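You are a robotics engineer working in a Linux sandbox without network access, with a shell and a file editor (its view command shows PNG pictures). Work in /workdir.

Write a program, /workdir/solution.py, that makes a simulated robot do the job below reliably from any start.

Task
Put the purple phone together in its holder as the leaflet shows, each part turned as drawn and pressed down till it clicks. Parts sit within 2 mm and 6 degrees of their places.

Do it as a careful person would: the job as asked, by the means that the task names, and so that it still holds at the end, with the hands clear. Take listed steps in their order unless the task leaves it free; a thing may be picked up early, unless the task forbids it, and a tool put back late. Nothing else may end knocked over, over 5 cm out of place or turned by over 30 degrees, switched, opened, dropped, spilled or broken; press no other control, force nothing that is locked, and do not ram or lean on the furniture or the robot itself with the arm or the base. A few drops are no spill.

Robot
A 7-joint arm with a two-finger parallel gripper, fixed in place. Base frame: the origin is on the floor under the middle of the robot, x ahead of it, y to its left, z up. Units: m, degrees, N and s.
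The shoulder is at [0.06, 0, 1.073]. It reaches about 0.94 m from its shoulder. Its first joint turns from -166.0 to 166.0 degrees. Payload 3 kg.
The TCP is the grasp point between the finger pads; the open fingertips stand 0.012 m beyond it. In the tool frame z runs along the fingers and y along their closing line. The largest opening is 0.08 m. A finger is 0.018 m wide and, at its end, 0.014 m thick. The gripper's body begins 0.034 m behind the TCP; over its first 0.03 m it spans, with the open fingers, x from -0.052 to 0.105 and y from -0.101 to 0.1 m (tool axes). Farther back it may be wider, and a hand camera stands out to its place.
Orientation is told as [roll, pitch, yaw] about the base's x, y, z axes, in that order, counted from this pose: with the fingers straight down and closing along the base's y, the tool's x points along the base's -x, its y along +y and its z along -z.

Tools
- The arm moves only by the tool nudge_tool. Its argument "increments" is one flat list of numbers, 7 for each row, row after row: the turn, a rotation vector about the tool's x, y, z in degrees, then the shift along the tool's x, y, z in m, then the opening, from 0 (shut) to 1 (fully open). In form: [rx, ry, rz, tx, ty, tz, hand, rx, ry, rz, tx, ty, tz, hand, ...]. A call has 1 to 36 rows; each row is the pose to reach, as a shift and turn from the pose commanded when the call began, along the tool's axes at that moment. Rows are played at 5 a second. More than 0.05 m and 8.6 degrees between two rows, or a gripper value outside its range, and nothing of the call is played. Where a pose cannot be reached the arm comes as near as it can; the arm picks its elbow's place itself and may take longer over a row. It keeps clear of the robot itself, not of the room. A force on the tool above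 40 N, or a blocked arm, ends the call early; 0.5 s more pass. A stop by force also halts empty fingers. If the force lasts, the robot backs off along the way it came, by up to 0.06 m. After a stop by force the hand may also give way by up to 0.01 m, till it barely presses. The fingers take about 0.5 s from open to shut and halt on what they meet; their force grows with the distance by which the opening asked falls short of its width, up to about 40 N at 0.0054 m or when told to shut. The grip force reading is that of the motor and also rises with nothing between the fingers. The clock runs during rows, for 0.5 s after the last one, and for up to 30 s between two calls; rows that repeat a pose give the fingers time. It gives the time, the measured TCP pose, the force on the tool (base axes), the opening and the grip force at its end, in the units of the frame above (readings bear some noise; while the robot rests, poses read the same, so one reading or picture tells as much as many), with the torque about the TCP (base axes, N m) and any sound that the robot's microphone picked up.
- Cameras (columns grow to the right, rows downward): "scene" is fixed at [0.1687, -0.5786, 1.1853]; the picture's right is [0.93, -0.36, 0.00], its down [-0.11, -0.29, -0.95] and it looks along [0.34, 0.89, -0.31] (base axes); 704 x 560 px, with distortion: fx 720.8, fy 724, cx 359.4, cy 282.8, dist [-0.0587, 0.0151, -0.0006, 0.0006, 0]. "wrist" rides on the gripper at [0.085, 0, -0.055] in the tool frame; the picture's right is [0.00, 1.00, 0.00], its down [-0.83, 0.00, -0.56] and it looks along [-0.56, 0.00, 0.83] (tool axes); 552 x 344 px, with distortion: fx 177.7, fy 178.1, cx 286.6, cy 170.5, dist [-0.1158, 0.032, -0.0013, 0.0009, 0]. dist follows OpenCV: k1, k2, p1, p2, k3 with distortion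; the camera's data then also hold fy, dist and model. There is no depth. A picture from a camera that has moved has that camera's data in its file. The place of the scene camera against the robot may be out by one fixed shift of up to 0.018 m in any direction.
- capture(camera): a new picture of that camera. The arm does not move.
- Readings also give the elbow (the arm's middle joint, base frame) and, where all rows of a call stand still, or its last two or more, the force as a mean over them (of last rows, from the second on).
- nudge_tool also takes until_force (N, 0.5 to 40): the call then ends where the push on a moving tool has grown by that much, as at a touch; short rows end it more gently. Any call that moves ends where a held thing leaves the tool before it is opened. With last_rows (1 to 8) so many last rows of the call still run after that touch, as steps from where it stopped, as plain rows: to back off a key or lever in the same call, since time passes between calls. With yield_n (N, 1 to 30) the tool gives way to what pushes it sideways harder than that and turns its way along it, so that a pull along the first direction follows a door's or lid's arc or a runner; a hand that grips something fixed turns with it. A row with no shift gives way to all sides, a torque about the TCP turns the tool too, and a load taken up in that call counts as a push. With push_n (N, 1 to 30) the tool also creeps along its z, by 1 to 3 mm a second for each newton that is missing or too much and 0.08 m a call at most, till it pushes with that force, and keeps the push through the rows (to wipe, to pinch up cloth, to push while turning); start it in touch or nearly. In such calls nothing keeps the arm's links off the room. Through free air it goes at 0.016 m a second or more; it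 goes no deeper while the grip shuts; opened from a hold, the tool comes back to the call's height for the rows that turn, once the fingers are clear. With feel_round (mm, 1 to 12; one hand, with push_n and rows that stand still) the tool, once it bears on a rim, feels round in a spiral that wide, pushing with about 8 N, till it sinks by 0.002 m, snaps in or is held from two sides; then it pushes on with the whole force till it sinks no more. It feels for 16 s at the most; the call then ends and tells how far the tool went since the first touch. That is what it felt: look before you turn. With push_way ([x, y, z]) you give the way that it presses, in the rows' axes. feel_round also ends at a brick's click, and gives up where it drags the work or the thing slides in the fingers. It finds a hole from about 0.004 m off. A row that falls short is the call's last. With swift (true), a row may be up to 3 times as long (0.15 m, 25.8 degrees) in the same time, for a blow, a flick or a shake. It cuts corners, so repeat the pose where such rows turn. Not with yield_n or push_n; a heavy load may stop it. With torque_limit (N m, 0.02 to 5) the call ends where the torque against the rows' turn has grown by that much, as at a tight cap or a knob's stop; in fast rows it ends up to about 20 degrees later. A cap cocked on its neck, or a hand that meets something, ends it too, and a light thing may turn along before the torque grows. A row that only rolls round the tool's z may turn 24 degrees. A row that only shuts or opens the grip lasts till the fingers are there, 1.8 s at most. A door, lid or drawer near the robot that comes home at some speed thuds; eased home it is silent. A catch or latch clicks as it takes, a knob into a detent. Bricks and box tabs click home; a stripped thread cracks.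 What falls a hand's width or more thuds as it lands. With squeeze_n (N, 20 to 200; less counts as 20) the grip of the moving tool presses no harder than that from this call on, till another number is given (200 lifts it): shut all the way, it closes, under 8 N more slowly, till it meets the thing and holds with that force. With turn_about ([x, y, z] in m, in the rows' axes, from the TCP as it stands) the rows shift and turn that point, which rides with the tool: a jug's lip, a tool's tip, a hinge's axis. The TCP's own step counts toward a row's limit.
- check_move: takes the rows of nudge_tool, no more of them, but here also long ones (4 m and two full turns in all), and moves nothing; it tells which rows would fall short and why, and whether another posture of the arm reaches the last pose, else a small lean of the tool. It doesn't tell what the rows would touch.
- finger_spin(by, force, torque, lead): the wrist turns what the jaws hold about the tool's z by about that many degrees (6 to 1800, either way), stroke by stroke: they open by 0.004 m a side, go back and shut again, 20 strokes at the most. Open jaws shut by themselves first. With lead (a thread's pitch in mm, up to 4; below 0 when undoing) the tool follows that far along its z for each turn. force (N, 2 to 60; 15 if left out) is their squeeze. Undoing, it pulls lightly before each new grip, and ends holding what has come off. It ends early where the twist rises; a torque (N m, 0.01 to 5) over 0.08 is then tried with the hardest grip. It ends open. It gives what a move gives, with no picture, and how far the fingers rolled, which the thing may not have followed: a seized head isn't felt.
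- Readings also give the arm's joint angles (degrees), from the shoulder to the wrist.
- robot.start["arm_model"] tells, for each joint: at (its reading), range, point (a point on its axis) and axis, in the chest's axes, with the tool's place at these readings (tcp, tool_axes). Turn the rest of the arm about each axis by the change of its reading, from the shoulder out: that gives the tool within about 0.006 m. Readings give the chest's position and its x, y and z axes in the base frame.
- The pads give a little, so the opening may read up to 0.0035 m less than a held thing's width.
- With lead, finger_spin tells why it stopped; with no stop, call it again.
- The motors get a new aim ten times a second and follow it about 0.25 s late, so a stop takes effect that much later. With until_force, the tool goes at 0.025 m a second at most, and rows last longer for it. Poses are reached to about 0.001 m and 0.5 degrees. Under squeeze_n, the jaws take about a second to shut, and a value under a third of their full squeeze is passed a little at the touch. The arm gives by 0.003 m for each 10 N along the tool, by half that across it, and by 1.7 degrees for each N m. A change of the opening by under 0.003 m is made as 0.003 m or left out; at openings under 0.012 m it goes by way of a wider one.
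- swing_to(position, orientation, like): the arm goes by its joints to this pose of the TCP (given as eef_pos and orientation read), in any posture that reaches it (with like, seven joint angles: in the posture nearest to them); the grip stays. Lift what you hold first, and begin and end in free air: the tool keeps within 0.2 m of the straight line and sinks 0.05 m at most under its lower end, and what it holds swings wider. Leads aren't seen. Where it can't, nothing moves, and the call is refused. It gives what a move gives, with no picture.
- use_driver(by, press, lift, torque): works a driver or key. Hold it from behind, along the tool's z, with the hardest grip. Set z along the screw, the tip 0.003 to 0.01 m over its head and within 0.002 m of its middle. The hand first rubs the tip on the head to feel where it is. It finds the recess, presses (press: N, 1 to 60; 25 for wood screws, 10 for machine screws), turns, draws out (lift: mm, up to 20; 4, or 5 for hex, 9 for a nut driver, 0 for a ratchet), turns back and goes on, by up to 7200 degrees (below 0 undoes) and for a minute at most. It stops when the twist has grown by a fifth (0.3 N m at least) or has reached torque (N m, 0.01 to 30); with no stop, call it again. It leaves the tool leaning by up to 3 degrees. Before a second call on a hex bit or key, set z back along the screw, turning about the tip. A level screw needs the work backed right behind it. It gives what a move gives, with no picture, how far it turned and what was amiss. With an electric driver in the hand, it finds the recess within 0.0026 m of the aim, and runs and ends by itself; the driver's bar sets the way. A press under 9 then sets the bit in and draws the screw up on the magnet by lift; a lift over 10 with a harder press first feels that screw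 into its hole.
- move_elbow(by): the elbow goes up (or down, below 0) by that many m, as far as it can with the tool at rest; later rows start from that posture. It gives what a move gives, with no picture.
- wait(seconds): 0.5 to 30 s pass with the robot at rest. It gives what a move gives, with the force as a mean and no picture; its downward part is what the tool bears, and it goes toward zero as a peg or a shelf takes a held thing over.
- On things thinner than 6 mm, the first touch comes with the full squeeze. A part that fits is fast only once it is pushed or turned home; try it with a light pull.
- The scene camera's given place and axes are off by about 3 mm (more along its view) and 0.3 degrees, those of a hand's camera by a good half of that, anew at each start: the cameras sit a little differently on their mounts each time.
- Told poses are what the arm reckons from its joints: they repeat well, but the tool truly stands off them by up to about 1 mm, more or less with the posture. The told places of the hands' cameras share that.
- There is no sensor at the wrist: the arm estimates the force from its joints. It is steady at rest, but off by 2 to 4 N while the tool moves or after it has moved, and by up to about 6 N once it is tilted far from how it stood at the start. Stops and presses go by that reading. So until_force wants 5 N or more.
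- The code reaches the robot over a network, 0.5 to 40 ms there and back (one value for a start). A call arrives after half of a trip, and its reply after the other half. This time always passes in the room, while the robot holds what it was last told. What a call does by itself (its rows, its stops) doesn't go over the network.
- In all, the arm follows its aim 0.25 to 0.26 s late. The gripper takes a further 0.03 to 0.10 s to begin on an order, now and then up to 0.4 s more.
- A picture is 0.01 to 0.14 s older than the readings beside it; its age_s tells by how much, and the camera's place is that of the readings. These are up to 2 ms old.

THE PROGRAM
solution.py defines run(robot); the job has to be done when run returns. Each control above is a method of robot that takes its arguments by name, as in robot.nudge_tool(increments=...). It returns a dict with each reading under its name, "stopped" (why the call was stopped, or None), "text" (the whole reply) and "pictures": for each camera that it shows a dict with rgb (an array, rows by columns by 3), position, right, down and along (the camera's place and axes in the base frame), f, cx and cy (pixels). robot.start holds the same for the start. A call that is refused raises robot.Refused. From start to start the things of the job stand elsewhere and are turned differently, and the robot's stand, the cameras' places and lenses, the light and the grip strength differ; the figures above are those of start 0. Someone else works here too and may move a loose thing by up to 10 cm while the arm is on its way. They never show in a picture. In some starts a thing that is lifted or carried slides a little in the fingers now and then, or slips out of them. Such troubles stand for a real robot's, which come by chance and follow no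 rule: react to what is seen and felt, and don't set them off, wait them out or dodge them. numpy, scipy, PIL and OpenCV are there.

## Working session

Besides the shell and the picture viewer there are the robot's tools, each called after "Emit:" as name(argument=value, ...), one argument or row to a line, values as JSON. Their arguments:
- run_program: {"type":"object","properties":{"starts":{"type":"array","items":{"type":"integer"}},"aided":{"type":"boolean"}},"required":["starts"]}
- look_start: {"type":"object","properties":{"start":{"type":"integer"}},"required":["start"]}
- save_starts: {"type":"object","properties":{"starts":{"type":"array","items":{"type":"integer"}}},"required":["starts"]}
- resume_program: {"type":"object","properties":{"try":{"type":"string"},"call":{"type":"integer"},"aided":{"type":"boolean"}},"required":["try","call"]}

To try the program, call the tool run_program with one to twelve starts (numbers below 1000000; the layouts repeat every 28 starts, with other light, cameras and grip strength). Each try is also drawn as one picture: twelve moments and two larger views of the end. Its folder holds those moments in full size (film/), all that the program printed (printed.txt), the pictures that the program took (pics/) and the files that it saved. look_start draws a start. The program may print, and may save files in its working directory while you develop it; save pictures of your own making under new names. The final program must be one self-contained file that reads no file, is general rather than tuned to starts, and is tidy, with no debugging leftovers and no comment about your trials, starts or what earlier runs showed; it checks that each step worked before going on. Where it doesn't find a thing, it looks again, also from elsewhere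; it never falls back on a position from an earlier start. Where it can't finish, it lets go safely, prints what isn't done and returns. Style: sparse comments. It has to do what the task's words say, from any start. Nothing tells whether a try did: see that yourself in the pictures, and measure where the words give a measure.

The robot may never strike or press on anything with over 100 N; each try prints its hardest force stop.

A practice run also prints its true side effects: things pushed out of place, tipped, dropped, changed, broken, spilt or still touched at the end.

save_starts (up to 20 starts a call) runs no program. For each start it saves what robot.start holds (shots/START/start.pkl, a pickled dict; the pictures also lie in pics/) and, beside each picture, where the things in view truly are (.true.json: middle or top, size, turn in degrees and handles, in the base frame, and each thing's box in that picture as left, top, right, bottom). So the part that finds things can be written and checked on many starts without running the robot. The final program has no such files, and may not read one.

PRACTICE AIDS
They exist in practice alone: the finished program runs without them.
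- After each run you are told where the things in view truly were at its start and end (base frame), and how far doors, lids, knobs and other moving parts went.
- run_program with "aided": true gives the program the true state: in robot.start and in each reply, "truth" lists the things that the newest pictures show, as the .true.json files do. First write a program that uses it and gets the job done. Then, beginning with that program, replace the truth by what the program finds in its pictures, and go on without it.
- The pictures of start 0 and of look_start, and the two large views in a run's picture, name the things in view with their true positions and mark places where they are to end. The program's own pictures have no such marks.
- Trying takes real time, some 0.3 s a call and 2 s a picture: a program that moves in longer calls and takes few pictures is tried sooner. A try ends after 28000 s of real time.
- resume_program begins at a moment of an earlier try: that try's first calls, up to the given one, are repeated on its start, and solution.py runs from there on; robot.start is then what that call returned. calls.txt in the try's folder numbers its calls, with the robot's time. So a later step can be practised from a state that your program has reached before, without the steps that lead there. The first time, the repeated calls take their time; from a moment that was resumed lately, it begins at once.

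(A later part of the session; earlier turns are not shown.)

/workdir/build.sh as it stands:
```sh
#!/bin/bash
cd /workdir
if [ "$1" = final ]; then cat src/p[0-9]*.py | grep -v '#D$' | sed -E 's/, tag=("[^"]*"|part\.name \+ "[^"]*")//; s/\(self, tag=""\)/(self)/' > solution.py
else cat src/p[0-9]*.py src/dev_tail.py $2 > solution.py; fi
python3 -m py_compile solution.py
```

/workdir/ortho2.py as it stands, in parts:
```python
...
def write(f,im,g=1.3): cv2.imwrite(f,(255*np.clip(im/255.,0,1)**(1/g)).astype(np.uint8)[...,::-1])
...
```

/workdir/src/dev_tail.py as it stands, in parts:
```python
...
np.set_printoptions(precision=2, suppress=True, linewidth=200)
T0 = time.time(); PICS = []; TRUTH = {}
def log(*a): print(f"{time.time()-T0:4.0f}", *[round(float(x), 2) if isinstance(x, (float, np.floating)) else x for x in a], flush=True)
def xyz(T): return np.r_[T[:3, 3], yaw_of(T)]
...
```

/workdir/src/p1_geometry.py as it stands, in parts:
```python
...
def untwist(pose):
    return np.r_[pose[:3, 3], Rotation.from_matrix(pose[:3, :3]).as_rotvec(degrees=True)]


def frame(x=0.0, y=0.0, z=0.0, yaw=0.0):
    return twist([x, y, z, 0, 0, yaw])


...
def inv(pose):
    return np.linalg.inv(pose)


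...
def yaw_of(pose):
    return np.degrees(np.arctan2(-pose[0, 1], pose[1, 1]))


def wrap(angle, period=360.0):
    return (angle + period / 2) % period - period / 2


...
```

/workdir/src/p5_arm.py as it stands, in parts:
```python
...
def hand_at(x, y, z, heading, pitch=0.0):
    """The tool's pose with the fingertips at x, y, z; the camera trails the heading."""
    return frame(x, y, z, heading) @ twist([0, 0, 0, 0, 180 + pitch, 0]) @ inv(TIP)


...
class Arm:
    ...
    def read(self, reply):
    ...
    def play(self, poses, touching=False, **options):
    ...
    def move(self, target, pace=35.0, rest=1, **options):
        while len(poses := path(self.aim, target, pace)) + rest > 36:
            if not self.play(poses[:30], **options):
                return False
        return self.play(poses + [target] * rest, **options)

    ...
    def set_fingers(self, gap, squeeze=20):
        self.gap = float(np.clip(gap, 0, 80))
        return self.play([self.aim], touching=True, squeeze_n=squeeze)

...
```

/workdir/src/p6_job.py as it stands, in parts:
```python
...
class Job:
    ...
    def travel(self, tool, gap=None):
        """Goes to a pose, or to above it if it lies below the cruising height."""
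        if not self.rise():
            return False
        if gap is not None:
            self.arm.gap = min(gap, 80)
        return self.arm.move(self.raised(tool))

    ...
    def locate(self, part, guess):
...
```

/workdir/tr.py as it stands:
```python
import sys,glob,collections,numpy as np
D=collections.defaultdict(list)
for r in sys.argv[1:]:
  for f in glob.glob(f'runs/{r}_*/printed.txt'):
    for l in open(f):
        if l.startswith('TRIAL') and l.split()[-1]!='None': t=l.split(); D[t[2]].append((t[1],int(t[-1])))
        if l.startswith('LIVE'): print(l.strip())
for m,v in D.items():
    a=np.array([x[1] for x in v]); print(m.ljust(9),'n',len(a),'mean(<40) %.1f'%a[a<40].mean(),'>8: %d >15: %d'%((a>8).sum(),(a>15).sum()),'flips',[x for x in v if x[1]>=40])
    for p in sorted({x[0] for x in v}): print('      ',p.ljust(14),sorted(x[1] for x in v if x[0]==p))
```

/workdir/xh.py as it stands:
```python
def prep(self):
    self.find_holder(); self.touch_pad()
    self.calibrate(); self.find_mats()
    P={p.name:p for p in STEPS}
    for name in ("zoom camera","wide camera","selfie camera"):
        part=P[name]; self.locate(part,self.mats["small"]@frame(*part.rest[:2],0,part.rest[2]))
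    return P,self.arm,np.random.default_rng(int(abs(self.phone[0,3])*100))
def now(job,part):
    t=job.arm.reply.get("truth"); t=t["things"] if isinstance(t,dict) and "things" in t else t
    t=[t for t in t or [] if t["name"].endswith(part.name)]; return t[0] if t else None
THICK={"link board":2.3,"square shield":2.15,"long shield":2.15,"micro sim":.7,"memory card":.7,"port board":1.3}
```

Emit:
run_program(
  starts=[3,13,2,0],
  aided=true,
)

```text
start 3: the program ran to its end; ended at 382 s after 255 calls; force stops 0; side effects: ph rest small is still touched; ph sim is still touched; picture: runs/028_start3/film.png
truly, at the start (base frame, m): phone chassis middle [0.499, 0.538, 0.755], turned -88.0 degrees; logic board middle [0.593, 0.541, 0.753], turned -88.0 degrees; port board middle [0.621, 0.145, 0.753], turned -97.0 degrees; selfie camera middle [0.615, 0.092, 0.753], turned -97.0 degrees; ear speaker middle [0.609, 0.038, 0.753], turned -97.0 degrees; headphone module middle [0.603, -0.016, 0.753], turned -97.0 degrees; speaker block middle [0.572, 0.151, 0.754], turned -97.0 degrees; coin motor middle [0.565, 0.097, 0.753], turned -97.0 degrees; wide camera middle [0.559, 0.044, 0.753], turned -97.0 degrees; zoom camera middle [0.553, -0.01, 0.753], turned -97.0 degrees; square shield middle [0.52, 0.157, 0.752], turned -97.0 degrees; long shield middle [0.514, 0.103, 0.752], turned -97.0 degrees; micro sim middle [0.508, 0.05, 0.751], turned -97.0 degrees; memory card middle [0.502, -0.004, 0.751], turned -97.0 degrees; link board middle [0.468, 0.163, 0.752], turned -97.0 degrees; pouch battery middle [0.68, 0.112, 0.753], turned -97.0 degrees
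truly, at the end (base frame, m): phone chassis middle [0.499, 0.538, 0.755], turned -88.0 degrees; logic board middle [0.593, 0.541, 0.753], turned -88.0 degrees; port board middle [0.638, 0.152, 0.753], turned -104.0 degrees; selfie camera middle [0.609, 0.105, 0.746], turned -106.0 degrees; ear speaker middle [0.609, 0.053, 0.748], turned -12.0 degrees; headphone module middle [0.596, 0.002, 0.749], turned -12.0 degrees; speaker block middle [0.608, 0.16, 0.747], turned -102.0 degrees; coin motor middle [0.581, 0.118, 0.746], turned 177.0 degrees; wide camera middle [0.574, 0.057, 0.746], turned -103.0 degrees; zoom camera middle [0.548, 0.013, 0.749], turned -12.0 degrees; square shield middle [0.511, 0.178, 0.746], turned -102.0 degrees; long shield middle [0.438, 0.146, 0.741], turned -80.0 degrees; micro sim middle [0.615, 0.139, 0.756], turned -96.0 degrees; memory card middle [0.515, 0.018, 0.745], turned -106.0 degrees; link board middle [0.498, 0.204, 0.746], turned 77.0 degrees; pouch battery middle [0.69, 0.114, 0.753], turned -101.0 degrees
xxxxxxxxxxxxxxxxxxxxxxxxxxxxxxxxxxxxxxxxxxxxxxxxxxxxxxxxxxxxxxxxxxxxxxxxxxxxxxxxxxxxxxxxxxxxxxxxxxxxxxxxxxxxxxxxxxxxxxxxxxxxxxxxxxxxxxxxxxxxxxxxxxxxxxxxxxxxxxxxxxxxxxxxxxxxxxxxxxxxxxxxxxxxxxxxxxxxxxxxxxxxxxxxxxxxxxxxxxxxxxxxxxxxxxxxxxxxxxxxxxxxxxxxxxxxxxxxxxxxxxxxxxxxxxxxxxxxxxxxxxxxxxxxxxxxxxxxxxxxxxxxxxxxxxxxxxxxxxxxxxxxxxxxxxxxxxxxxxxxxxxxxxxxxxxxxxxxxxxxxxxxxxxxxxxxxxxxxxxxxxxxxxxxxxxxxxxxxxxxxxxxxxxxxxxxxxxxxxxxxxxxxxxxxxxxxxxxxxxxxxxxxxxxxxxxxxxxxxxxxxxxxxxxxxxxxxxxxxxxxxxxxxxxxxxxxxxxxxxxxxxxxxxxxxxxxxxxxxxxxxxxxxxxxxxxxxxxxxxxxxxxxxxxxxxxxxxxxxxxxxxxxxxxxxxxxxxxxxxxxxxxxxxxxxxxxxxxxxxxxxxxxxxxxxxxxxxxxxxxxxxxxxxxxxxxxxxxxxxxxxxxxxxxxxxxxxxxxxxxxxxxxxxxxxxxxxxxxxxxxxxxxxxxxxxxxxxxxxxxxxxxxxxxxxxxxxxxxxxxxxxxxxxxxxxxxxxxxxxxxxxxxxxxxxxxxxxxxxxxxxxxxxxxxxxxxxxxxxxxxxxxxxxxxxxxxxxxxxxxxxxxxxxxxxxxxxxxxxxxxxxxxxxxxxxxxxxxxxxxxxxxxxxxxxxxxxxxxxxxxxxxxxxxxxxxxxxxxxxxxxxxxxxxxxxxxxxxxxxxxxxxxxxxxxxxxxxxxxxxxxxxxxxxxxxxxxxxxxxxxxxxxxxxxxxxxxxxxxxxxxxxxxxxxxxxxxxxxxxxxxxxxxxxxxxxxxxxxxxxxxxxxxxxxxxxxxxxxxxxxxxxxxxxxxxxxxxxxxxxxxxxxxxxxxxxxxxxxxxxxxxxxxxxxxxxxxxxxxxxxxxxxxxxxxxxxxxxxxxxxxxxxxxxxxxxxxxxxxxxxxxxxxxxxxxxxxxxxxxxxxxxxxxxxxxxxxxxxxxxxxxxxxxxxxxxxxxxxxxxxxxxxxxxxxxxxxxxxxxxxxxxxxxxxxxxxxxxxxxxxxxxxxxxxxxxxxxxxxxxxxxxxxxxxxxxxxxxxxxxxxxxxxxxxxxxxxxxxxxxxxxxxxxxxxxxxxxxxxxxxxxxxxxxxxxxxxxxxxxxxxxxxxxx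xxxxxxxxxxxxxxxxxxxxxxxxxxxxxxxxxxxxxxxxxxxxxxxxxxxxxxxxxxxxxxxxxxxxxxxxxxxxxxxxxxxxxxxxxxxxxxxxxxxxxxxxxxxxxxxxxxxxxxxxxxxxxxxxxxxxxxxxxxxxxxxxxxxxxxxxxxxxxxxxxxxxxxxxxxxxxxxxxxxxxxxxxxxxxxxxxxxxxxxxxxxxxxxxxxxxxxxxxxxxxxxxxxxxxxxxxxxxxxxxxxxxxxxxxxxxxxxxxxxxxxxxxxxxxxxxxxxxxxxxxxxxxxxxxxxxxxxxxxxxxxxxxxxxxxxxxxxxxxxxxxxxxxxxxxxxxxxxxxxxxxxxxxxxxxxxxxxxxxxxxxxxxxxxxxxxxxxxxxxxxxxxxxxxxxxxxxxxxxxxxxxxxxxxxxxxxxxxxxxxxxxxxxxxxxxxxxxxxxxxxxxxxxxxxxxxxxxxxxxxxxxxxxxxxxxxxxxxxxxxxxxxxxxxxxxxxxxxxxxxxxxxxxxxxxxxxxxxxxxxxxxxxxxxxxxxxxxxxxxxxxxxxxxxxxxxxxxxxxxxxxxxxxxxxxxxxxxxxxxxxxxxxxxxxxxxxxxxxxxxxxxxxxxxxxxxxxxxxxxxxxxxxxxxxxxxxxxxxxxxxxxxxxxxxxxxxxxxxxxxxxxxxxxxxxxxxxxxxxxxxxxxxxxxxxxxxxxxxxxxxxxxxxxxxxxxxxxxxxxxxxxxxxxxxxxxxxxxxxxxxxxxxxxxxxxxxxxxxxxxxxxxxxxxxxxxxxxxxxxxxxxxxxxxxxxxxxxxxxxxxxxxxxxxxxxxxxxxxxxxxxxxxxxxxxxxxxxxxxxxxxxxxxxxxxxxxxxxxxxxxxxxxxxxxxxxxxxxxxxxxxxxxxxxxxxxxxxxxxxxxxxxxxxxxxxxxxxxxxxxxxxxxxxxxxxxxxxxxxxxxxxxxxxxxxxxxxxxxxxxxxxxxxxxxxxxxxxxxxxxxxxxxxxxxxxxxxxxxxxxxxxxxxxxxxxxxxxxxxxxxxxxxxxxxxxxxxxxxxxxxxxxxxxxxxxxxxxxxxxxxxxxxxxxxxxxxxxxxxxxxxxxxxxxxxxxxxxxxxxxxxxxxxxxxxxxxxxxxxxxxxxxxxxxxxxxxxxxxxxxxxxxxxxxxxxxxxxxxxxxxxxxxxxxxxx

start 13: the program ran to its end; ended at 372 s after 311 calls; force stops 0; side effects: none; picture: runs/028_start13/film.png
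truly, at the start (base frame, m): phone chassis middle [0.519, 0.583, 0.755], turned -96.0 degrees; logic board middle [0.612, 0.574, 0.753], turned -96.0 degrees; port board middle [0.669, 0.198, 0.753], turned -91.0 degrees; selfie camera middle [0.668, 0.144, 0.753], turned -91.0 degrees; ear speaker middle [0.667, 0.09, 0.753], turned -91.0 degrees; headphone module middle [0.666, 0.036, 0.753], turned -91.0 degrees; speaker block middle [0.619, 0.199, 0.754], turned -91.0 degrees; coin motor middle [0.618, 0.145, 0.753], turned -91.0 degrees; wide camera middle [0.617, 0.091, 0.753], turned -91.0 degrees; zoom camera middle [0.616, 0.037, 0.753], turned -91.0 degrees; square shield middle [0.567, 0.2, 0.752], turned -91.0 degrees; long shield middle [0.566, 0.146, 0.752], turned -91.0 degrees; micro sim middle [0.565, 0.092, 0.751], turned -91.0 degrees; memory card middle [0.564, 0.038, 0.751], turned -91.0 degrees; link board middle [0.515, 0.201, 0.752], turned -91.0 degrees; pouch battery middle [0.73, 0.17, 0.753], turned -91.0 degrees
truly, at the end (base frame, m): phone chassis middle [0.519, 0.583, 0.755], turned -96.0 degrees; logic board middle [0.612, 0.574, 0.753], turned -96.0 degrees; port board middle [0.67, 0.199, 0.753], turned -91.0 degrees; selfie camera middle [0.671, 0.146, 0.753], turned -90.0 degrees; ear speaker middle [0.67, 0.092, 0.753], turned -90.0 degrees; headphone module middle [0.669, 0.038, 0.753], turned -89.0 degrees; speaker block middle [0.621, 0.2, 0.754], turned -91.0 degrees; coin motor middle [0.62, 0.146, 0.753], turned -90.0 degrees; zoom camera middle [0.619, 0.038, 0.753], turned -90.0 degrees; long shield middle [0.566, 0.148, 0.752], turned -90.0 degrees; link board middle [0.516, 0.201, 0.758], turned -100.0 degrees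; pouch battery middle [0.733, 0.173, 0.753], turned -90.0 degrees; charging coil middle [0.732, 0.065, 0.752], turned -90.0 degrees; back shell middle [0.708, 0.565, 0.754], turned -96.0 degrees; small parts rest middle [0.623, 0.119, 0.748], turned -90.0 degrees; phone leaflet middle [0.971, 0.431, 0.873], turned -86.0 degrees
xxxxxxxxxxxxxxxxxxxxxxxxxxxxxxxxxxxxxxxxxxxxxxxxxxxxxxxxxxxxxxxxxxxxxxxxxxxxxxxxxxxxxxxxxxxxxxxxxxxxxxxxxxxxxxxxxxxxxxxxxxxxxxxxxxxxxxxxxxxxxxxxxxxxxxxxxxxxxxxxxxxxxxxxxxxxxxxxxxxxxxxxxxxxxxxxxxxxxxxxxxxxxxxxxxxxxxxxxxxxxxxxxxxxxxxxxxxxxxxxxxxxxxxxxxxxxxxxxxxxxxxxxxxxxxxxxxxxxxxxxxxxxxxxxxxxxxxxxxxxxxxxxxxxxxxxxxxxxxxxxxxxxxxxxxxxxxxxxxxxxxxxxxxxxxxxxxxxxxxxxxxxxxxxxxxxxxxxxxxxxxxxxxxxxxxxxxxxxxxxxxxxxxxxxxxxxxxxxxxxxxxxxxxxxxxxxxxxxxxxxxxxxxxxxxxxxxxxxxxxxxxxxxxxxxxxxxxxxxxxxxxxxxxxxxxxxxxxxxxxxxxxxxxxxxxxxxxxxxxxxxxxxxxxxxxxxxxxxxxxxxxxxxxxxxxxxxxxxxxxxxxxxxxxxxxxxxxxxxxxxxxxxxxxxxxxxxxxxxxxxxxxxxxxxxxxxxxxxxxxxxxxxxxxxxxxxxxxxxxxxxxxxxxxxxxxxxxxxxxxxxxxxxxxxxxxxxxxxxxxxxxxxxxxxxxxxxxxxxxxxxxxxxxxxxxxxxxxxxxxxxxxxxxxxxxxxxxxxxxxxxxxxxxxxxxxxxxxxxxxxxxxxxxxxxxxxxxxxxxxxxxxxxxxxxxxxxxxxxxxxxxxxxxxxxxxxxxxxxxxxxxxxxxxxxxxxxxxxxxxxxxxxxxxxxxxxxxxxxxxxxxxxxxxxxxxxxxxxxxxxxxxxxxxxxxxxxxxxxxxxxxxxxxxxxxxxxxxxxxxxxxxxxxxxxxxxxxxxxxxxxxxxxxxxxxxxxxxxxxxxxxxxxxxxxxxxxxxxxxxxxxxxxxxxxxxxxxxxxxxxxxxxxxxxxxxxxxxxxxxxxxxxxxxxxxxxxxxxxxxxxxxxxxxxxxxxxxxxxxxxxxxxxxxxxxxxxxxxxxxxxxxxxxxxxxxxxxxxxxxxxxxxxxxxxxxxxxxxxxxxxxxxxxxxxxxxxxxxxxxxxxxxxxxxxxxxxxxxxxxxxxxxxxxxxxxxxxxxxxxxxxxxxxxxxxxxxxxxxxxxxxxxxxxxxxxxxxxxxxxxxxxxxxxxxxxxxxxxxxxxxxxxxxxxxxxxxxxxxxxxxxxxxxxxxxxxxxxxxxxxxxxxxxxxxxxxxxxxxxxxxxxxxxxxxxxxxxxxxxxxxxxxxxxxxxxxxxxxxxxxxxxxxxxxxxxxxxxxxxxxxxxxxxxxxxxxxxxxxxxxxxxxxxxxxxxxxxxxxxxxxxxxxxxxxxxxxxxxxxxxxxxxxxxxxxxxxxxxxxxxxxxxxxxxxxxxxxxxxxxxxxxxxxxxxxxxxxxxxxxxxxxxxxxxxxxxxxxxxxxxxxxxxxxxxxxxxxxxxxxxxxxxxxxxxxxxxxxxxxxxxxxxxxxxxxxxxxxxxxxxxxxxxxxxxxxxxxxxxxxxxxxxxxxxxxxxxxxxxxxxxxxxxxxxxxxxxxxxxxxxxxxxxxxxxxxxxxxxxxxxxxxxxxxxxxxxxxxxxxxxxxxxxxxxxxxxxxxxxxxxxxxxxxxxxxxxxxxxxxxxxxxxxxxxxxxxxxxxxxxxxxxxxxxxxxxxxxxxxxxxxxxxxxxxxxxxxxxxxxxxxxxxxxxxxxxxxxxxxxxxxxxxxxxxxxxxxxxxxxxxxxxxxxxxxxxxxxxxxxxxxxxxxxxxxxxxxxxxxxxxxxxxxxxxxxxxxxxxxxxxxxxxxxxxxxxxxxxxxxxxxxxxxxxxxxxxxxxxxxxxxxxxxxxxxxxxxxxxxxxxxxxxxxxxxxxxxxxxxxxxxxxxxxxxxxxxxxxxxxxxxxxxxxxxxxxxxxxxxxxxxxxxxxxxxxxxxxxxxxxxxxxxxxxxxxxxxxxxxxxxxxxxxxxxxxxxxxxxxxxxxxxxxxxxxxxxxxxxxxxxxxxxxxxx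xxxxxxxxxxxxxxxxxxxxxxxxxxxxxxxxxxxxxxxxxxxxxxxxxxxxxxxxxxxxxxxxxxxxxxxxxxxxxxxxxxxxxxxxxxxxxxxxxxxxxxxxxxxxxxxxxxxxxxxxxxxxxxxxxxxxxxxxxxxxxxxxxxxxxxxxxxxxxxxxxxxxxxxxxxxxxxxxxxxxxxxxxxxxxxxxxxxxxxxxxxxxxxxxxxxxxxxxxxxxxxxxxxxxxxxxxxxxxxxxxxxxxxxxxxxxxxxxxxxxxxxxxxxxxxxxxxxxxxxxxxxxxxxxxxxxxxxxxxxxxxxxxxxxxxxxxxxxxxxxxxxxxxxxxxxxxxxxxxxxxxxxxxxxxxxxxxxxxxxxxxxxxxxxxxxxxxxxxxxxxxxxxxxxxxxxxxxxxxxxxxxxxxxxxxxxxxxxxxxxxxxxxxxxxx

start 2: the program ran to its end; ended at 383 s after 303 calls; force stops 0; side effects: none; picture: runs/028_start2/film.png
truly, at the start (base frame, m): phone chassis middle [0.065, 0.657, 0.755], turned -36.0 degrees; logic board middle [0.12, 0.733, 0.753], turned -36.0 degrees; port board middle [0.42, 0.49, 0.753], turned -40.0 degrees; selfie camera middle [0.461, 0.456, 0.753], turned -40.0 degrees; ear speaker middle [0.503, 0.422, 0.753], turned -40.0 degrees; headphone module middle [0.545, 0.387, 0.753], turned -40.0 degrees; speaker block middle [0.388, 0.452, 0.754], turned -40.0 degrees; coin motor middle [0.43, 0.417, 0.753], turned -40.0 degrees; wide camera middle [0.471, 0.383, 0.753], turned -40.0 degrees; zoom camera middle [0.513, 0.349, 0.753], turned -40.0 degrees; square shield middle [0.355, 0.412, 0.752], turned -40.0 degrees; long shield middle [0.397, 0.377, 0.752], turned -40.0 degrees; micro sim middle [0.438, 0.343, 0.751], turned -40.0 degrees; memory card middle [0.48, 0.309, 0.751], turned -40.0 degrees; link board middle [0.322, 0.372, 0.752], turned -40.0 degrees; pouch battery middle [0.48, 0.521, 0.753], turned -40.0 degrees
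truly, at the end (base frame, m): phone chassis middle [0.065, 0.657, 0.755], turned -36.0 degrees; logic board middle [0.12, 0.733, 0.753], turned -36.0 degrees; port board middle [0.417, 0.493, 0.753], turned -41.0 degrees; selfie camera middle [0.458, 0.458, 0.753], turned -41.0 degrees; ear speaker middle [0.5, 0.422, 0.753], turned -42.0 degrees; headphone module middle [0.541, 0.387, 0.753], turned -40.0 degrees; speaker block middle [0.385, 0.455, 0.754], turned -40.0 degrees; coin motor middle [0.426, 0.42, 0.753], turned -41.0 degrees; wide camera middle [0.468, 0.384, 0.753], turned -41.0 degrees; zoom camera middle [0.509, 0.349, 0.753], turned -41.0 degrees; square shield middle [0.37, 0.405, 0.744], turned -152.0 degrees; long shield middle [0.399, 0.387, 0.747], turned -41.0 degrees; micro sim middle [0.415, 0.493, 0.755], turned -19.0 degrees; memory card middle [0.476, 0.309, 0.751], turned -41.0 degrees; link board middle [0.321, 0.37, 0.749], turned -44.0 degrees; pouch battery middle [0.478, 0.523, 0.753], turned -41.0 degrees
xxxxxxxxxxxxxxxxxxxxxxxxxxxxxxxxxxxxxxxxxxxxxxxxxxxxxxxxxxxxxxxxxxxxxxxxxxxxxxxxxxxxxxxxxxxxxxxxxxxxxxxxxxxxxxxxxxxxxxxxxxxxxxxxxxxxxxxxxxxxxxxxxxxxxxxxxxxxxxxxxxxxxxxxxxxxxxxxxxxxxxxxxxxxxxxxxxxxxxxxxxxxxxxxxxxxxxxxxxxxxxxxxxxxxxxxxxxxxxxxxxxxxxxxxxxxxxxxxxxxxxxxxxxxxxxxxxxxxxxxxxxxxxxxxxxxxxxxxxxxxxxxxxxxxxxxxxxxxxxxxxxxxxxxxxxxxxxxxxxxxxxxxxxxxxxxxxxxxxxxxxxxxxxxxxxxxxxxxxxxxxxxxxxxxxxxxxxxxxxxxxxxxxxxxxxxxxxxxxxxxxxxxxxxxxxxxxxxxxxxxxxxxxxxxxxxxxxxxxxxxxxxxxxxxxxxxxxxxxxxxxxxxxxxxxxxxxxxxxxxxxxxxxxxxxxxxxxxxxxxxxxxxxxxxxxxxxxxxxxxxxxxxxxxxxxxxxxxxxxxxxxxxxxxxxxxxxxxxxxxxxxxxxxxxxxxxxxxxxxxxxxxxxxxxxxxxxxxxxxxxxxxxxxxxxxxxxxxxxxxxxxxxxxxxxxxxxxxxxxxxxxxxxxxxxxxxxxxxxxxxxxxxxxxxxxxxxxxxxxxxxxxxxxxxxxxxxxxxxxxxxxxxxxxxxxxxxxxxxxxxxxxxxxxxxxxxxxxxxxxxxxxxxxxxxxxxxxxxxxxxxxxxxxxxxxxxxxxxxxxxxxxxxxxxxxxxxxxxxxxxxxxxxxxxxxxxxxxxxxxxxxxxxxxxxxxxxxxxxxxxxxxxxxxxxxxxxxxxxxxxxxxxxxxxxxxxxxxxxxxxxxxxxxxxxxxxxxxxxxxxxxxxxxxxxxxxxxxxxxxxxxxxxxxxxxxxxxxxxxxxxxxxxxxxxxxxxxxxxxxxxxxxxxxxxxxxxxxxxxxxxxxxxxxxxxxxxxxxxxxxxxxxxxxxxxxxxxxxxxxxxxxxxxxxxxxxxxxxxxxxxxxxxxxxxxxxxxxxxxxxxxxxxxxxxxxxxxxxxxxxxxxxxxxxxxxxxxxxxxxxxxxxxxxxxxxxxxxxxxxxxxxxxxxxxxxxxxxxxxxxxxxxxxxxxxxxxxxxxxxxxxxxxxxxxxxxxxxxxxxxxxxxxxxxxxxxxxxxxxxxxxxxxxxxxxxxxxxxxxxxxxxxxxxxxxxxxxxxxxxxxxxxxxxxxxxxxxxxxxxxxxxxxxxxxxxxxxxxxxxxxxxxxxxxxxxxxxxxxxxxxxxxxxxxxxxxxxxx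xxxxxxxxxxxxxxxxxxxxxxxxxxxxxxxxxxxxxxxxxxxxxxxxxxxxxxxxxxxxxxxxxxxxxxxxxxxxxxxxxxxxxxxxxxxxxxxxxxxxxxxxxxxxxxxxxxxxxxxxxxxxxxxxxxxxxxxxxxxxxxxxxxxxxxxxxxxxxxxxxxxxxxxxxxxxxxxxxxxxxxxxxxxxxxxxxxxxxxxxxxxxxxxxxxxxxxxxxxxxxxxxxxxxxxxxxxxxxxxxxxxxxxxxxxxxxxxxxxxxxxxxxxxxxxxxxxxxxxxxxxxxxxxxxxxxxxxxxxxxxxxxxxxxxxxxxxxxxxxxxxxxxxxxxxxxxxxxxxxxxxxxxxxxxxxxxxxxxxxxxxxxxxxxxxxxxxxxxxxxxxxxxxxxxxxxxxxxxxxxxxxxxxxxxxxxxxxxxxxxxxxxxxxxxxxxxxxxxxxxxxxxxxxxxxxxxxxxxxxxxxxxxxxxxxxxxxxxxxxxxxxxxxxxxxxxxxxxxxxxxxxxxxxxxxxxxxxxxxxxxxxxxxxxxxxxxxxxxxxxxxxxxxxxxxxxxxxxxxxxxxxxxxxxxxxxxxxxxxxxxxxxxxxxxxxxxxxxxxxxxxxxxxxxxxxxxxxxxxxxxxxxxxxxxxxxxxxxxxxxxxxxxxxxxxxxxxxxxxxxxxxxxxxxxxxxxxxxxxxxxxxxxxxxxxxxxxxxxxxxxxxxxxxxxxxxxxxxxxxxxxxxxxxxxxxxxxxxxxxxxxxxxxxxxxxxxxxxxxxxxxxxxxxxxxxxxxxxxxxxxxxxxxxxxxxxxxxxxxxxxxxxxxxxxxxxxxxxxxxxxxxxxxxxxxxxxxxxxxxxxxxxxxxxxxxxxxxxxxxxxxxxxxxxxxxxxxxxxxxxxxxxxxxxxxxxxxxxxxxxxxxxxxxxxxxxxxxxxxxxxxxxxxxxxxxxxxxxxxxxxxxxxxxxxxxxxxxxxxxxxxxxxxxxxxxxxxxxxxxxxxxxxxxxxxxxxxxxxxxxxxxxxxxxxxxxxxxxxxxxxxxxxxxxxxxxxxxxxxxxxxxxxxxxxxxxxxxxxxxxxxxxxxxxxxxxxxxxxxxxxxxxxxxxxxxxxxxxxxxxxxxxxxxxxxxxxxxxxxxxxxxxxxxxxxxxxxxxxxxxxxxxxxxxxxxxxxxxxxxxxx

start 0: the program ran to its end; ended at 239 s after 188 calls; force stops 1, the hardest at 40 N; side effects: ph memory is still touched; picture: runs/028_start0/film.png
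truly, at the start (base frame, m): phone chassis middle [0.483, 0.607, 0.755], turned -93.0 degrees; logic board middle [0.577, 0.601, 0.753], turned -93.0 degrees; port board middle [0.617, 0.217, 0.753], turned -85.0 degrees; selfie camera middle [0.622, 0.163, 0.753], turned -85.0 degrees; ear speaker middle [0.626, 0.109, 0.753], turned -85.0 degrees; headphone module middle [0.63, 0.055, 0.753], turned -85.0 degrees; speaker block middle [0.567, 0.212, 0.754], turned -85.0 degrees; coin motor middle [0.572, 0.159, 0.753], turned -85.0 degrees; wide camera middle [0.576, 0.105, 0.753], turned -85.0 degrees; zoom camera middle [0.581, 0.051, 0.753], turned -85.0 degrees; square shield middle [0.515, 0.208, 0.752], turned -85.0 degrees; long shield middle [0.52, 0.154, 0.752], turned -85.0 degrees; micro sim middle [0.524, 0.101, 0.751], turned -85.0 degrees; memory card middle [0.529, 0.047, 0.751], turned -85.0 degrees; link board middle [0.464, 0.204, 0.752], turned -85.0 degrees; pouch battery middle [0.681, 0.195, 0.753], turned -85.0 degrees
truly, at the end (base frame, m): phone chassis middle [0.483, 0.607, 0.755], turned -93.0 degrees; logic board middle [0.577, 0.601, 0.753], turned -93.0 degrees; port board middle [0.627, 0.215, 0.759], turned -88.0 degrees; selfie camera middle [0.622, 0.161, 0.753], turned -84.0 degrees; ear speaker middle [0.627, 0.108, 0.753], turned -84.0 degrees; headphone module middle [0.633, 0.054, 0.753], turned -84.0 degrees; speaker block middle [0.566, 0.21, 0.754], turned -84.0 degrees; coin motor middle [0.572, 0.155, 0.753], turned -84.0 degrees; wide camera middle [0.578, 0.102, 0.753], turned -84.0 degrees; zoom camera middle [0.583, 0.048, 0.753], turned -85.0 degrees; square shield middle [0.501, 0.203, 0.749], turned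 -84.0 degrees; long shield middle [0.522, 0.15, 0.752], turned -84.0 degrees; memory card middle [0.635, 0.21, 0.75], turned -88.0 degrees; link board middle [0.461, 0.205, 0.75], turned -86.0 degrees; pouch battery middle [0.68, 0.194, 0.753], turned -84.0 degrees; charging coil middle [0.692, 0.087, 0.752], turned -84.0 degrees
xxxxxxxxxxxxxxxxxxxxxxxxxxxxxxxxxxxxxxxxxxxxxxxxxxxxxxxxxxxxxxxxxxxxxxxxxxxxxxxxxxxxxxxxxxxxxxxxxxxxxxxxxxxxxxxxxxxxxxxxxxxxxxxxxxxxxxxxxxxxxxxxxxxxxxxxxxxxxxxxxxxxxxxxxxxxxxxxxxxxxxxxxxxxxxxxxxxxxxxxxxxxxxxxxxxxxxxxxxxxxxxxxxxxxxxxxxxxxxxxxxxxxxxxxxxxxxxxxxxxxxxxxxxxxxxxxxxxxxxxxxxxxxxxxxxxxxxxxxxxxxxxxxxxxxxxxxxxxxxxxxxxxxxxxxxxxxxxxxxxxxxxxxxxxxxxxxxxxxxxxxxxxxxxxxxxxxxxxxxxxxxxxxxxxxxxxxxxxxxxxxxxxxxxxxxxxxxxxxxxxxxxxxxxxxxxxxxxxxxxxxxxxxxxxxxxxxxxxxxxxxxxxxxxxxxxxxxxxxxxxxxxxxxxxxxxxxxxxxxxxxxxxxxxxxxxxxxxxxxxxxxxxxxxxxxxxxxxxxxxxxxxxxxxxxxxxxxxxxxxxxxxxxxxxxxxxxxxxxxxxxxxxxxxxxxxxxxxxxxxxxxxxxxxxxxxxxxxxxxxxxxxxxxxxxxxxxxxxxxxxxxxxxxxxxxxxxxxxxxxxxxxxxxxxxxxxxxxxxxxxxxxxxxxxxxxxxxxxxxxxxxxxxxxxxxxxxxxxxxxxxxxxxxxxxxxxxxxxxxxxxxxxxxxxxxxxxxxxxxxxxxxxxxxxxxxxxxxxxxxxxxxxxxxxxxxxxxxxxxxxxxxxxxxxxxxxxxxxxxxxxxxxxxxxxxxxxxxxxxxxxxxxxxxxxxxxxxxxxxxxxxxxxxxxxxxxxxxxxxxxxxxxxxxxxxxxxxxxxxxxxxxxxxxxxxxxxxxxxxxxxxxxxxxxxxxxxxxxxxxxxxxxxxxxxxxxxxxxxxxxxxxxxxxxxxxxxxxxxxxxxxxxxxxxxxxxxxxxxxxxxxxxxxxxxxxxxxxxxxxxxxxxxxxxxxxxxxxxxxxxxxxxxxxxxxxxxxxxxxxxxxxxxxxxxxxxxxxxxxxxxxxxxxxxxxxxxxxxxxxxxxxxxxxxxxxxxxxxxxxxxxxxxxxxxxxxxxxxxxxxxxxxxxxxxxxxxxxxxxxxxxxxxxxxxxxxxxxxxxxxxxxxxxxxxxxxxxxxxxxxxxxxxxxxxxxxxxxxxxxxxxxxxxxxxxxxxxxxxxxxxxxxxxxxxxxxxxxxxxxxxxxxxxxxxxxxxxxxxxxxxxxxxxxxxxxxxxxxxxxxxxxxxxxxxxxxxxxxxxxxxxxxxxxxxxxxxxxxxxxxxxxxxxxxxxxxxxxxxxxxxxxxxxxxxxxxxxxxxxxxxxxxxxxxxxxxxxxxxxxxxxxxxxxxxxxxxxxxxxxxxxxxxxxxxxxxxxxxxxxxxxxxxxxxxxxxxxxxxxxxxxxxxxxxxxxxxxxxxxxxxxxxxxxxxxxxxxxxxxxxxxxxxxxxxxxxxxxxxxxxxxxxxxxxxxxxxxxxxxxxxxxxxxxxxxxxxxxxxxxxxxxxxxxxxxxxxxxxxxxxxxxxxxxxxxxxxxxxxxxxxxxxxxxxxxxxxxxxxxxxxxxxxxxxxxxxxxxxxxxxxxxxxxxxxxxxxxxxxxxxxxxxxxxxxxxxxxxxxxxxxxxxxxxxxxxxxxxxxxxxxxxxxxxxxxxxxxxxxxxxxxxxxxxxxxxxxxxxxxxxxxxxxxxxxxxxxxxxxxxxxxxxxxxxxxxxxxxxxxxxxxxxxxxxxxxxxxxxxxxxxxxxxxxxxxxxxxxxxxxxxxxxxxxxxxxxxxxxxxxxxxxxxxxxxxxxxxxxxxxxxxxxxxxxxxxxxxxxxxxxxxxxxxxxxxxxxxxxxxxxxxxxxxxxxxxxxxxxxxxxxxxxxxxxxxxxxxxxxxxxxxxxxxxxxxxxxxxxxxxxxxxxxxxxxxxxxxxxxxxxxxxxxxxxxxxxxxxxxxxxxxxxxxxxxxxxxxxxxxxxxxxxxxxxxxxxxxxxxxxxxxxxxxxxxxxxxxxxxxxxxxxxxx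xxxxxxxxxxxxxxxxxxxxxxxxxxxxxxxxxxxxxxxxxxxxxxxxxxxxxxxxxxxxxxxxxxxxxxxxxxxxxxxxxxxxxxxxxxxxxxxxxxxxxxxxxxxxxxxxxxxxxxxxxxxxxxxxxxxxxxxxxxxxxxxxxxxxxxxxxxxxxxxxxxxxxxxxxxxxxxxxxxxxxxxxxxxxxxxxxxxxxxxxxxxxxxxxxxxxxxxxxxxxxxxxxxxxxxxxxxxxxxxxxxxxxxxxxxxxxxxxxxxxxxxxxxxxxxxxxxxxxxxxxxxxxxxxxxxxxxxxxxxxxxxxxxxxxxxxxxxxxxxxxxxxxxxxxxxxxxxxxxxxxxxxxxxxxxxxxxxxxxxxxxxxxxxxxxxxxxxxxxxxxxxxxxxxxxxxxxxxxxxxxxxxxxxxxxxxxxxxxxxxxxxxxxxxxxxx
```

```bash
cd /workdir && python3 tr.py 028; grep -h LOST runs/028*/printed.txt | cut -c1-200
```

```text
roll1     n 37 mean(<40) 2.6 >8: 4 >15: 2 flips [('long_shield', 50)]
       link_board     [1, 1, 2, 2, 16]
       long_shield    [5, 50]
       memory_card    [1, 1, 1, 11]
       micro_sim      [0, 0, 0, 2, 2, 3, 7, 11]
       port_board     [0, 0, 0, 0, 0, 0, 0, 0, 0, 1, 2, 2, 2, 3]
       square_shield  [0, 4, 6, 8]
rollh     n 37 mean(<40) 2.6 >8: 5 >15: 1 flips [('square_shield', 180)]
       link_board     [0, 1, 2, 4, 11]
       long_shield    [0]
       memory_card    [0, 1, 2, 10]
       micro_sim      [0, 2, 2, 2, 3, 4, 4, 7, 9]
       port_board     [0, 0, 0, 0, 0, 0, 0, 0, 0, 2, 2, 3, 4, 7]
       square_shield  [1, 1, 10, 180]
shallow   n 36 mean(<40) 1.5 >8: 5 >15: 5 flips [('link_board', 90), ('square_shield', 46), ('link_board', 89), ('link_board', 89), ('link_board', 90)]
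       link_board     [0, 89, 89, 90, 90]
       long_shield    [0, 6]
       memory_card    [1, 1, 3]
       micro_sim      [0, 0, 0, 0, 0, 0, 0, 1, 8]
       port_board     [0, 0, 0, 0, 0, 0, 1, 2, 2, 2, 3, 3, 4, 4]
       square_shield  [0, 7, 46]
deep      n 34 mean(<40) 2.1 >8: 2 >15: 0 flips []
       link_board     [0]
       long_shield    [0, 1, 9]
       memory_card    [0, 3]
       micro_sim      [0, 0, 0, 0, 0, 2, 6, 14]
       port_board     [0, 0, 0, 0, 0, 0, 0, 0, 2, 2, 2, 3, 4, 7]
       square_shield  [0, 0, 1, 3, 4, 8]
roll2     n 36 mean(<40) 2.2 >8: 5 >15: 3 flips [('square_shield', 55), ('long_shield', 61), ('square_shield', 120)]
       link_board     [0, 6]
       long_shield    [0, 2, 61]
       memory_card    [0, 0, 7]
       micro_sim      [0, 0, 0, 4, 5, 8, 9]
       port_board     [0, 0, 0, 0, 0, 0, 0, 0, 0, 1, 1, 1, 2, 4, 5]
       square_shield  [2, 2, 4, 9, 55, 120]
pitch40   n 35 mean(<40) 3.9 >8: 7 >15: 4 flips [('long_shield', 59), ('micro_sim', 42), ('memory_card', 54)]
       link_board     [4, 7, 21]
       long_shield    [0, 8, 59]
       memory_card    [4, 9, 54]
       micro_sim      [0, 3, 4, 5, 9, 9, 42]
       port_board     [0, 0, 0, 0, 0, 2, 2, 2, 3, 3, 3, 4, 4, 5, 5]
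       square_shield  [0, 0, 3, 7]
base      n 36 mean(<40) 3.1 >8: 5 >15: 1 flips []
       link_board     [0, 2, 3, 5]
       long_shield    [7, 10]
       memory_card    [0, 0, 1, 9]
       micro_sim      [0, 0, 0, 2, 6, 11, 14, 20]
       port_board     [0, 0, 0, 0, 0, 0, 0, 0, 0, 0, 2, 3, 4, 6]
       square_shield  [0, 0, 1, 6]
LOST micro sim {'name': 'micro sim', 'centre': [0.53, 0.097, 0.743], 'size': [0.015, 0.012, 0.001], 'yaw': -83.0, 'tilt': 1, 'foot_top_z': [0.742, 0.743]}
LOST memory card {'name': 'memory card', 'centre': [0.54, 0.045, 0.757], 'size': [0.015, 0.011, 0.001], 'yaw': -84.0, 'tilt': 5, 'foot_top_z': [0.756, 0.758]}
LOST port board {'name': 'port board', 'centre': [0.627, 0.215, 0.759], 'size': [0.015, 0.026, 0.005], 'yaw': -88.0, 'tilt': 90, 'foot_top_z': [0.746, 0.772]}
LOST micro sim {'name': 'micro sim', 'centre': [0.433, 0.346, 0.755], 'size': [0.015, 0.012, 0.001], 'yaw': -29.0, 'tilt': 7, 'foot_top_z': [0.753, 0.756]}
LOST memory card {'name': 'memory card', 'centre': [0.476, 0.309, 0.752], 'size': [0.015, 0.011, 0.001], 'yaw': -41.0, 'tilt': 8, 'foot_top_z': [0.75, 0.753]}
LOST long shield {'name': 'long shield', 'centre': [0.461, 0.114, 0.741], 'size': [0.03, 0.012, 0.002], 'yaw': -106.0, 'tilt': 0, 'foot_top_z': [0.74, 0.742]}
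LOST micro sim {'name': 'micro sim', 'centre': [0.522, 0.044, 0.756], 'size': [0.015, 0.012, 0.001], 'yaw': -112.0, 'tilt': 25, 'foot_top_z': [0.751, 0.76]}
LOST memory card {'name': 'memory card', 'centre': [0.509, -0.009, 0.752], 'size': [0.015, 0.011, 0.001], 'yaw': -95.0, 'tilt': 5, 'foot_top_z': [0.751, 0.753]}
LOST port board {'name': 'port board', 'centre': [0.638, 0.152, 0.753], 'size': [0.015, 0.026, 0.005], 'yaw': -104.0, 'tilt': 40, 'foot_top_z': [0.743, 0.763]}
```

```bash
cd /workdir && python3 - <<'E'
s=open('src/dev_tail.py').read()
s=s.replace("""for x in a], flush=True)""","""for x in a], flush=True, file=LOG)""").replace("T0 = time.time();","LOG = open('log.txt', 'w'); T0 = time.time();")
open('src/dev_tail.py','w').write(s)
s=open('tr.py').read().replace("printed.txt","log.txt").replace("    for l in open(f):\n","    for l in open(f):\n        l=l[5:]\n")
open('tr.py','w').write(s)
s=open('summ.py').read().replace("printed.txt","log.txt"); open('summ.py','w').write(s)
E
cat > x12.py <<'E'
def exp(self):
    P,arm,rng=prep(self)
    modes=["drag","dragrun","drag","plain"]; n0=rng.integers(4)
    for name in ("link board","square shield","long shield","micro sim","memory card"):
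        part=P[name]; w=part.width; pose=self.locate(part,self.mats["small"]@frame(*part.rest[:2],0,part.rest[2])); yaw=0; y0=now(self,part)["yaw"]
        for k in range(24):
            mode=modes[n0%3]; n0+=1
            t0=now(self,part)
            if not t0 or t0["tilt"]>3 or t0["centre"][2]<.7505: log("LOST",name,t0); break
            yaw=wrap(t0["yaw"]-y0)
            at=lambda a: pose@frame(yaw=a)@hand_at(*part.grip)
            if k==0: self.travel(at(0),w+5); arm.move(at(0),pace=10,rest=2)
            arm.move(at(yaw),pace=10,rest=1)
            arm.set_fingers(w+0.85,200); g=arm.width-w
            turn=(-1 if yaw>0 else 1)*9
            if mode=="drag":
                arm.play([at(yaw+turn*s/4) for s in (1,2,3,4)]); arm.set_fingers(0,20)
            else:
                rows=[untwist(inv(arm.aim)@at(yaw+turn*s/8)) for s in range(1,9)]
                arm.read(self.robot.nudge_tool(increments=[float(v) for i,r in enumerate(rows) for v in (*r[3:],*r[:3]/1000,arm.gap/80 if i<6 else 0)],squeeze_n=20)); arm.aim=at(yaw+turn); arm.gap=0
            t1=now(self,part); hy=wrap(yaw_of(arm.pose)-yaw_of(at(0)))
            log("TRIAL",name.replace(" ","_"),mode,"g %.1f lag %.1f"%(g,(hy-wrap(t1["yaw"]-y0))*np.sign(turn)),"| w %.1f F"%(arm.width-w),arm.reply["grip_force"],"tilt",t1["tilt"])
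            arm.set_fingers(round(w)+5,200)
            if t1["tilt"]>40: break
Job.run=exp
E
./build.sh dev "xh.py x12.py"
```

```text
(no output)
```

Emit:
run_program(
  starts=[3,13,2],
  aided=true,
)

```text
start 3: the program ran to its end; ended at 520 s after 472 calls; force stops 0; side effects: ph memory is still touched; picture: runs/029_start3/film.png
truly, at the start (base frame, m): phone chassis middle [0.499, 0.538, 0.755], turned -88.0 degrees; logic board middle [0.593, 0.541, 0.753], turned -88.0 degrees; port board middle [0.621, 0.145, 0.753], turned -97.0 degrees; selfie camera middle [0.615, 0.092, 0.753], turned -97.0 degrees; ear speaker middle [0.609, 0.038, 0.753], turned -97.0 degrees; headphone module middle [0.603, -0.016, 0.753], turned -97.0 degrees; speaker block middle [0.572, 0.151, 0.754], turned -97.0 degrees; coin motor middle [0.565, 0.097, 0.753], turned -97.0 degrees; wide camera middle [0.559, 0.044, 0.753], turned -97.0 degrees; zoom camera middle [0.553, -0.01, 0.753], turned -97.0 degrees; square shield middle [0.52, 0.157, 0.752], turned -97.0 degrees; long shield middle [0.514, 0.103, 0.752], turned -97.0 degrees; micro sim middle [0.508, 0.05, 0.751], turned -97.0 degrees; memory card middle [0.502, -0.004, 0.751], turned -97.0 degrees; link board middle [0.468, 0.163, 0.752], turned -97.0 degrees; pouch battery middle [0.68, 0.112, 0.753], turned -97.0 degrees
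truly, at the end (base frame, m): phone chassis middle [0.499, 0.538, 0.755], turned -88.0 degrees; logic board middle [0.593, 0.541, 0.753], turned -88.0 degrees; port board middle [0.623, 0.146, 0.753], turned -96.0 degrees; selfie camera middle [0.617, 0.092, 0.753], turned -96.0 degrees; ear speaker middle [0.611, 0.038, 0.753], turned -96.0 degrees; headphone module middle [0.606, -0.015, 0.753], turned -96.0 degrees; speaker block middle [0.574, 0.151, 0.754], turned -96.0 degrees; coin motor middle [0.568, 0.098, 0.753], turned -96.0 degrees; wide camera middle [0.562, 0.044, 0.753], turned -96.0 degrees; zoom camera middle [0.556, -0.01, 0.753], turned -96.0 degrees; square shield middle [0.522, 0.156, 0.752], turned -103.0 degrees; long shield middle [0.516, 0.118, 0.75], turned -94.0 degrees; micro sim middle [0.505, 0.023, 0.743], turned 42.0 degrees; memory card middle [0.498, -0.003, 0.755], turned -46.0 degrees; link board middle [0.481, 0.162, 0.744], turned -95.0 degrees; pouch battery middle [0.682, 0.112, 0.753], turned -96.0 degrees

start 13: the program ran to its end; ended at 621 s after 548 calls; force stops 0; side effects: ph memory on the floor; ph sim is still touched; picture: runs/029_start13/film.png
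truly, at the start (base frame, m): phone chassis middle [0.519, 0.583, 0.755], turned -96.0 degrees; logic board middle [0.612, 0.574, 0.753], turned -96.0 degrees; port board middle [0.669, 0.198, 0.753], turned -91.0 degrees; selfie camera middle [0.668, 0.144, 0.753], turned -91.0 degrees; ear speaker middle [0.667, 0.09, 0.753], turned -91.0 degrees; headphone module middle [0.666, 0.036, 0.753], turned -91.0 degrees; speaker block middle [0.619, 0.199, 0.754], turned -91.0 degrees; coin motor middle [0.618, 0.145, 0.753], turned -91.0 degrees; wide camera middle [0.617, 0.091, 0.753], turned -91.0 degrees; zoom camera middle [0.616, 0.037, 0.753], turned -91.0 degrees; square shield middle [0.567, 0.2, 0.752], turned -91.0 degrees; long shield middle [0.566, 0.146, 0.752], turned -91.0 degrees; micro sim middle [0.565, 0.092, 0.751], turned -91.0 degrees; memory card middle [0.564, 0.038, 0.751], turned -91.0 degrees; link board middle [0.515, 0.201, 0.752], turned -91.0 degrees; pouch battery middle [0.73, 0.17, 0.753], turned -91.0 degrees
truly, at the end (base frame, m): phone chassis middle [0.519, 0.583, 0.755], turned -96.0 degrees; logic board middle [0.612, 0.574, 0.753], turned -96.0 degrees; port board middle [0.668, 0.198, 0.753], turned -91.0 degrees; selfie camera middle [0.667, 0.144, 0.753], turned -91.0 degrees; ear speaker middle [0.666, 0.09, 0.753], turned -91.0 degrees; headphone module middle [0.665, 0.036, 0.753], turned -91.0 degrees; zoom camera middle [0.615, 0.037, 0.753], turned -91.0 degrees; square shield middle [0.565, 0.199, 0.752], turned -89.0 degrees; long shield middle [0.566, 0.156, 0.752], turned -95.0 degrees; micro sim middle [0.559, 0.05, 0.755], turned -102.0 degrees; pouch battery middle [0.73, 0.17, 0.753], turned -91.0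 degrees; charging coil middle [0.728, 0.062, 0.752], turned -91.0 degrees; back shell middle [0.708, 0.565, 0.754], turned -96.0 degrees; camera bezel middle [0.512, 0.093, 0.752], turned -1.0 degrees; small parts rest middle [0.621, 0.118, 0.748], turned -91.0 degrees

start 2: the program ran to its end; ended at 480 s after 414 calls; force stops 0; side effects: none; picture: runs/029_start2/film.png
truly, at the start (base frame, m): phone chassis middle [0.065, 0.657, 0.755], turned -36.0 degrees; logic board middle [0.12, 0.733, 0.753], turned -36.0 degrees; port board middle [0.42, 0.49, 0.753], turned -40.0 degrees; selfie camera middle [0.461, 0.456, 0.753], turned -40.0 degrees; ear speaker middle [0.503, 0.422, 0.753], turned -40.0 degrees; headphone module middle [0.545, 0.387, 0.753], turned -40.0 degrees; speaker block middle [0.388, 0.452, 0.754], turned -40.0 degrees; coin motor middle [0.43, 0.417, 0.753], turned -40.0 degrees; wide camera middle [0.471, 0.383, 0.753], turned -40.0 degrees; zoom camera middle [0.513, 0.349, 0.753], turned -40.0 degrees; square shield middle [0.355, 0.412, 0.752], turned -40.0 degrees; long shield middle [0.397, 0.377, 0.752], turned -40.0 degrees; micro sim middle [0.438, 0.343, 0.751], turned -40.0 degrees; memory card middle [0.48, 0.309, 0.751], turned -40.0 degrees; link board middle [0.322, 0.372, 0.752], turned -40.0 degrees; pouch battery middle [0.48, 0.521, 0.753], turned -40.0 degrees
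truly, at the end (base frame, m): phone chassis middle [0.065, 0.657, 0.755], turned -36.0 degrees; logic board middle [0.12, 0.733, 0.753], turned -36.0 degrees; selfie camera middle [0.462, 0.457, 0.753], turned -40.0 degrees; ear speaker middle [0.503, 0.423, 0.753], turned -40.0 degrees; headphone module middle [0.545, 0.388, 0.753], turned -40.0 degrees; wide camera middle [0.471, 0.384, 0.753], turned -40.0 degrees; zoom camera middle [0.513, 0.35, 0.753], turned -40.0 degrees; square shield middle [0.355, 0.415, 0.752], turned -28.0 degrees; long shield middle [0.384, 0.385, 0.751], turned -34.0 degrees; micro sim middle [0.433, 0.34, 0.748], turned -40.0 degrees; memory card middle [0.479, 0.31, 0.751], turned -39.0 degrees; link board middle [0.342, 0.406, 0.744], turned 133.0 degrees; pouch battery middle [0.48, 0.522, 0.753], turned -40.0 degrees; charging coil middle [0.564, 0.453, 0.752], turned -40.0 degrees; antenna cover middle [0.363, 0.338, 0.754], turned 50.0 degrees; back shell middle [0.176, 0.811, 0.754], turned -36.0 degrees
```

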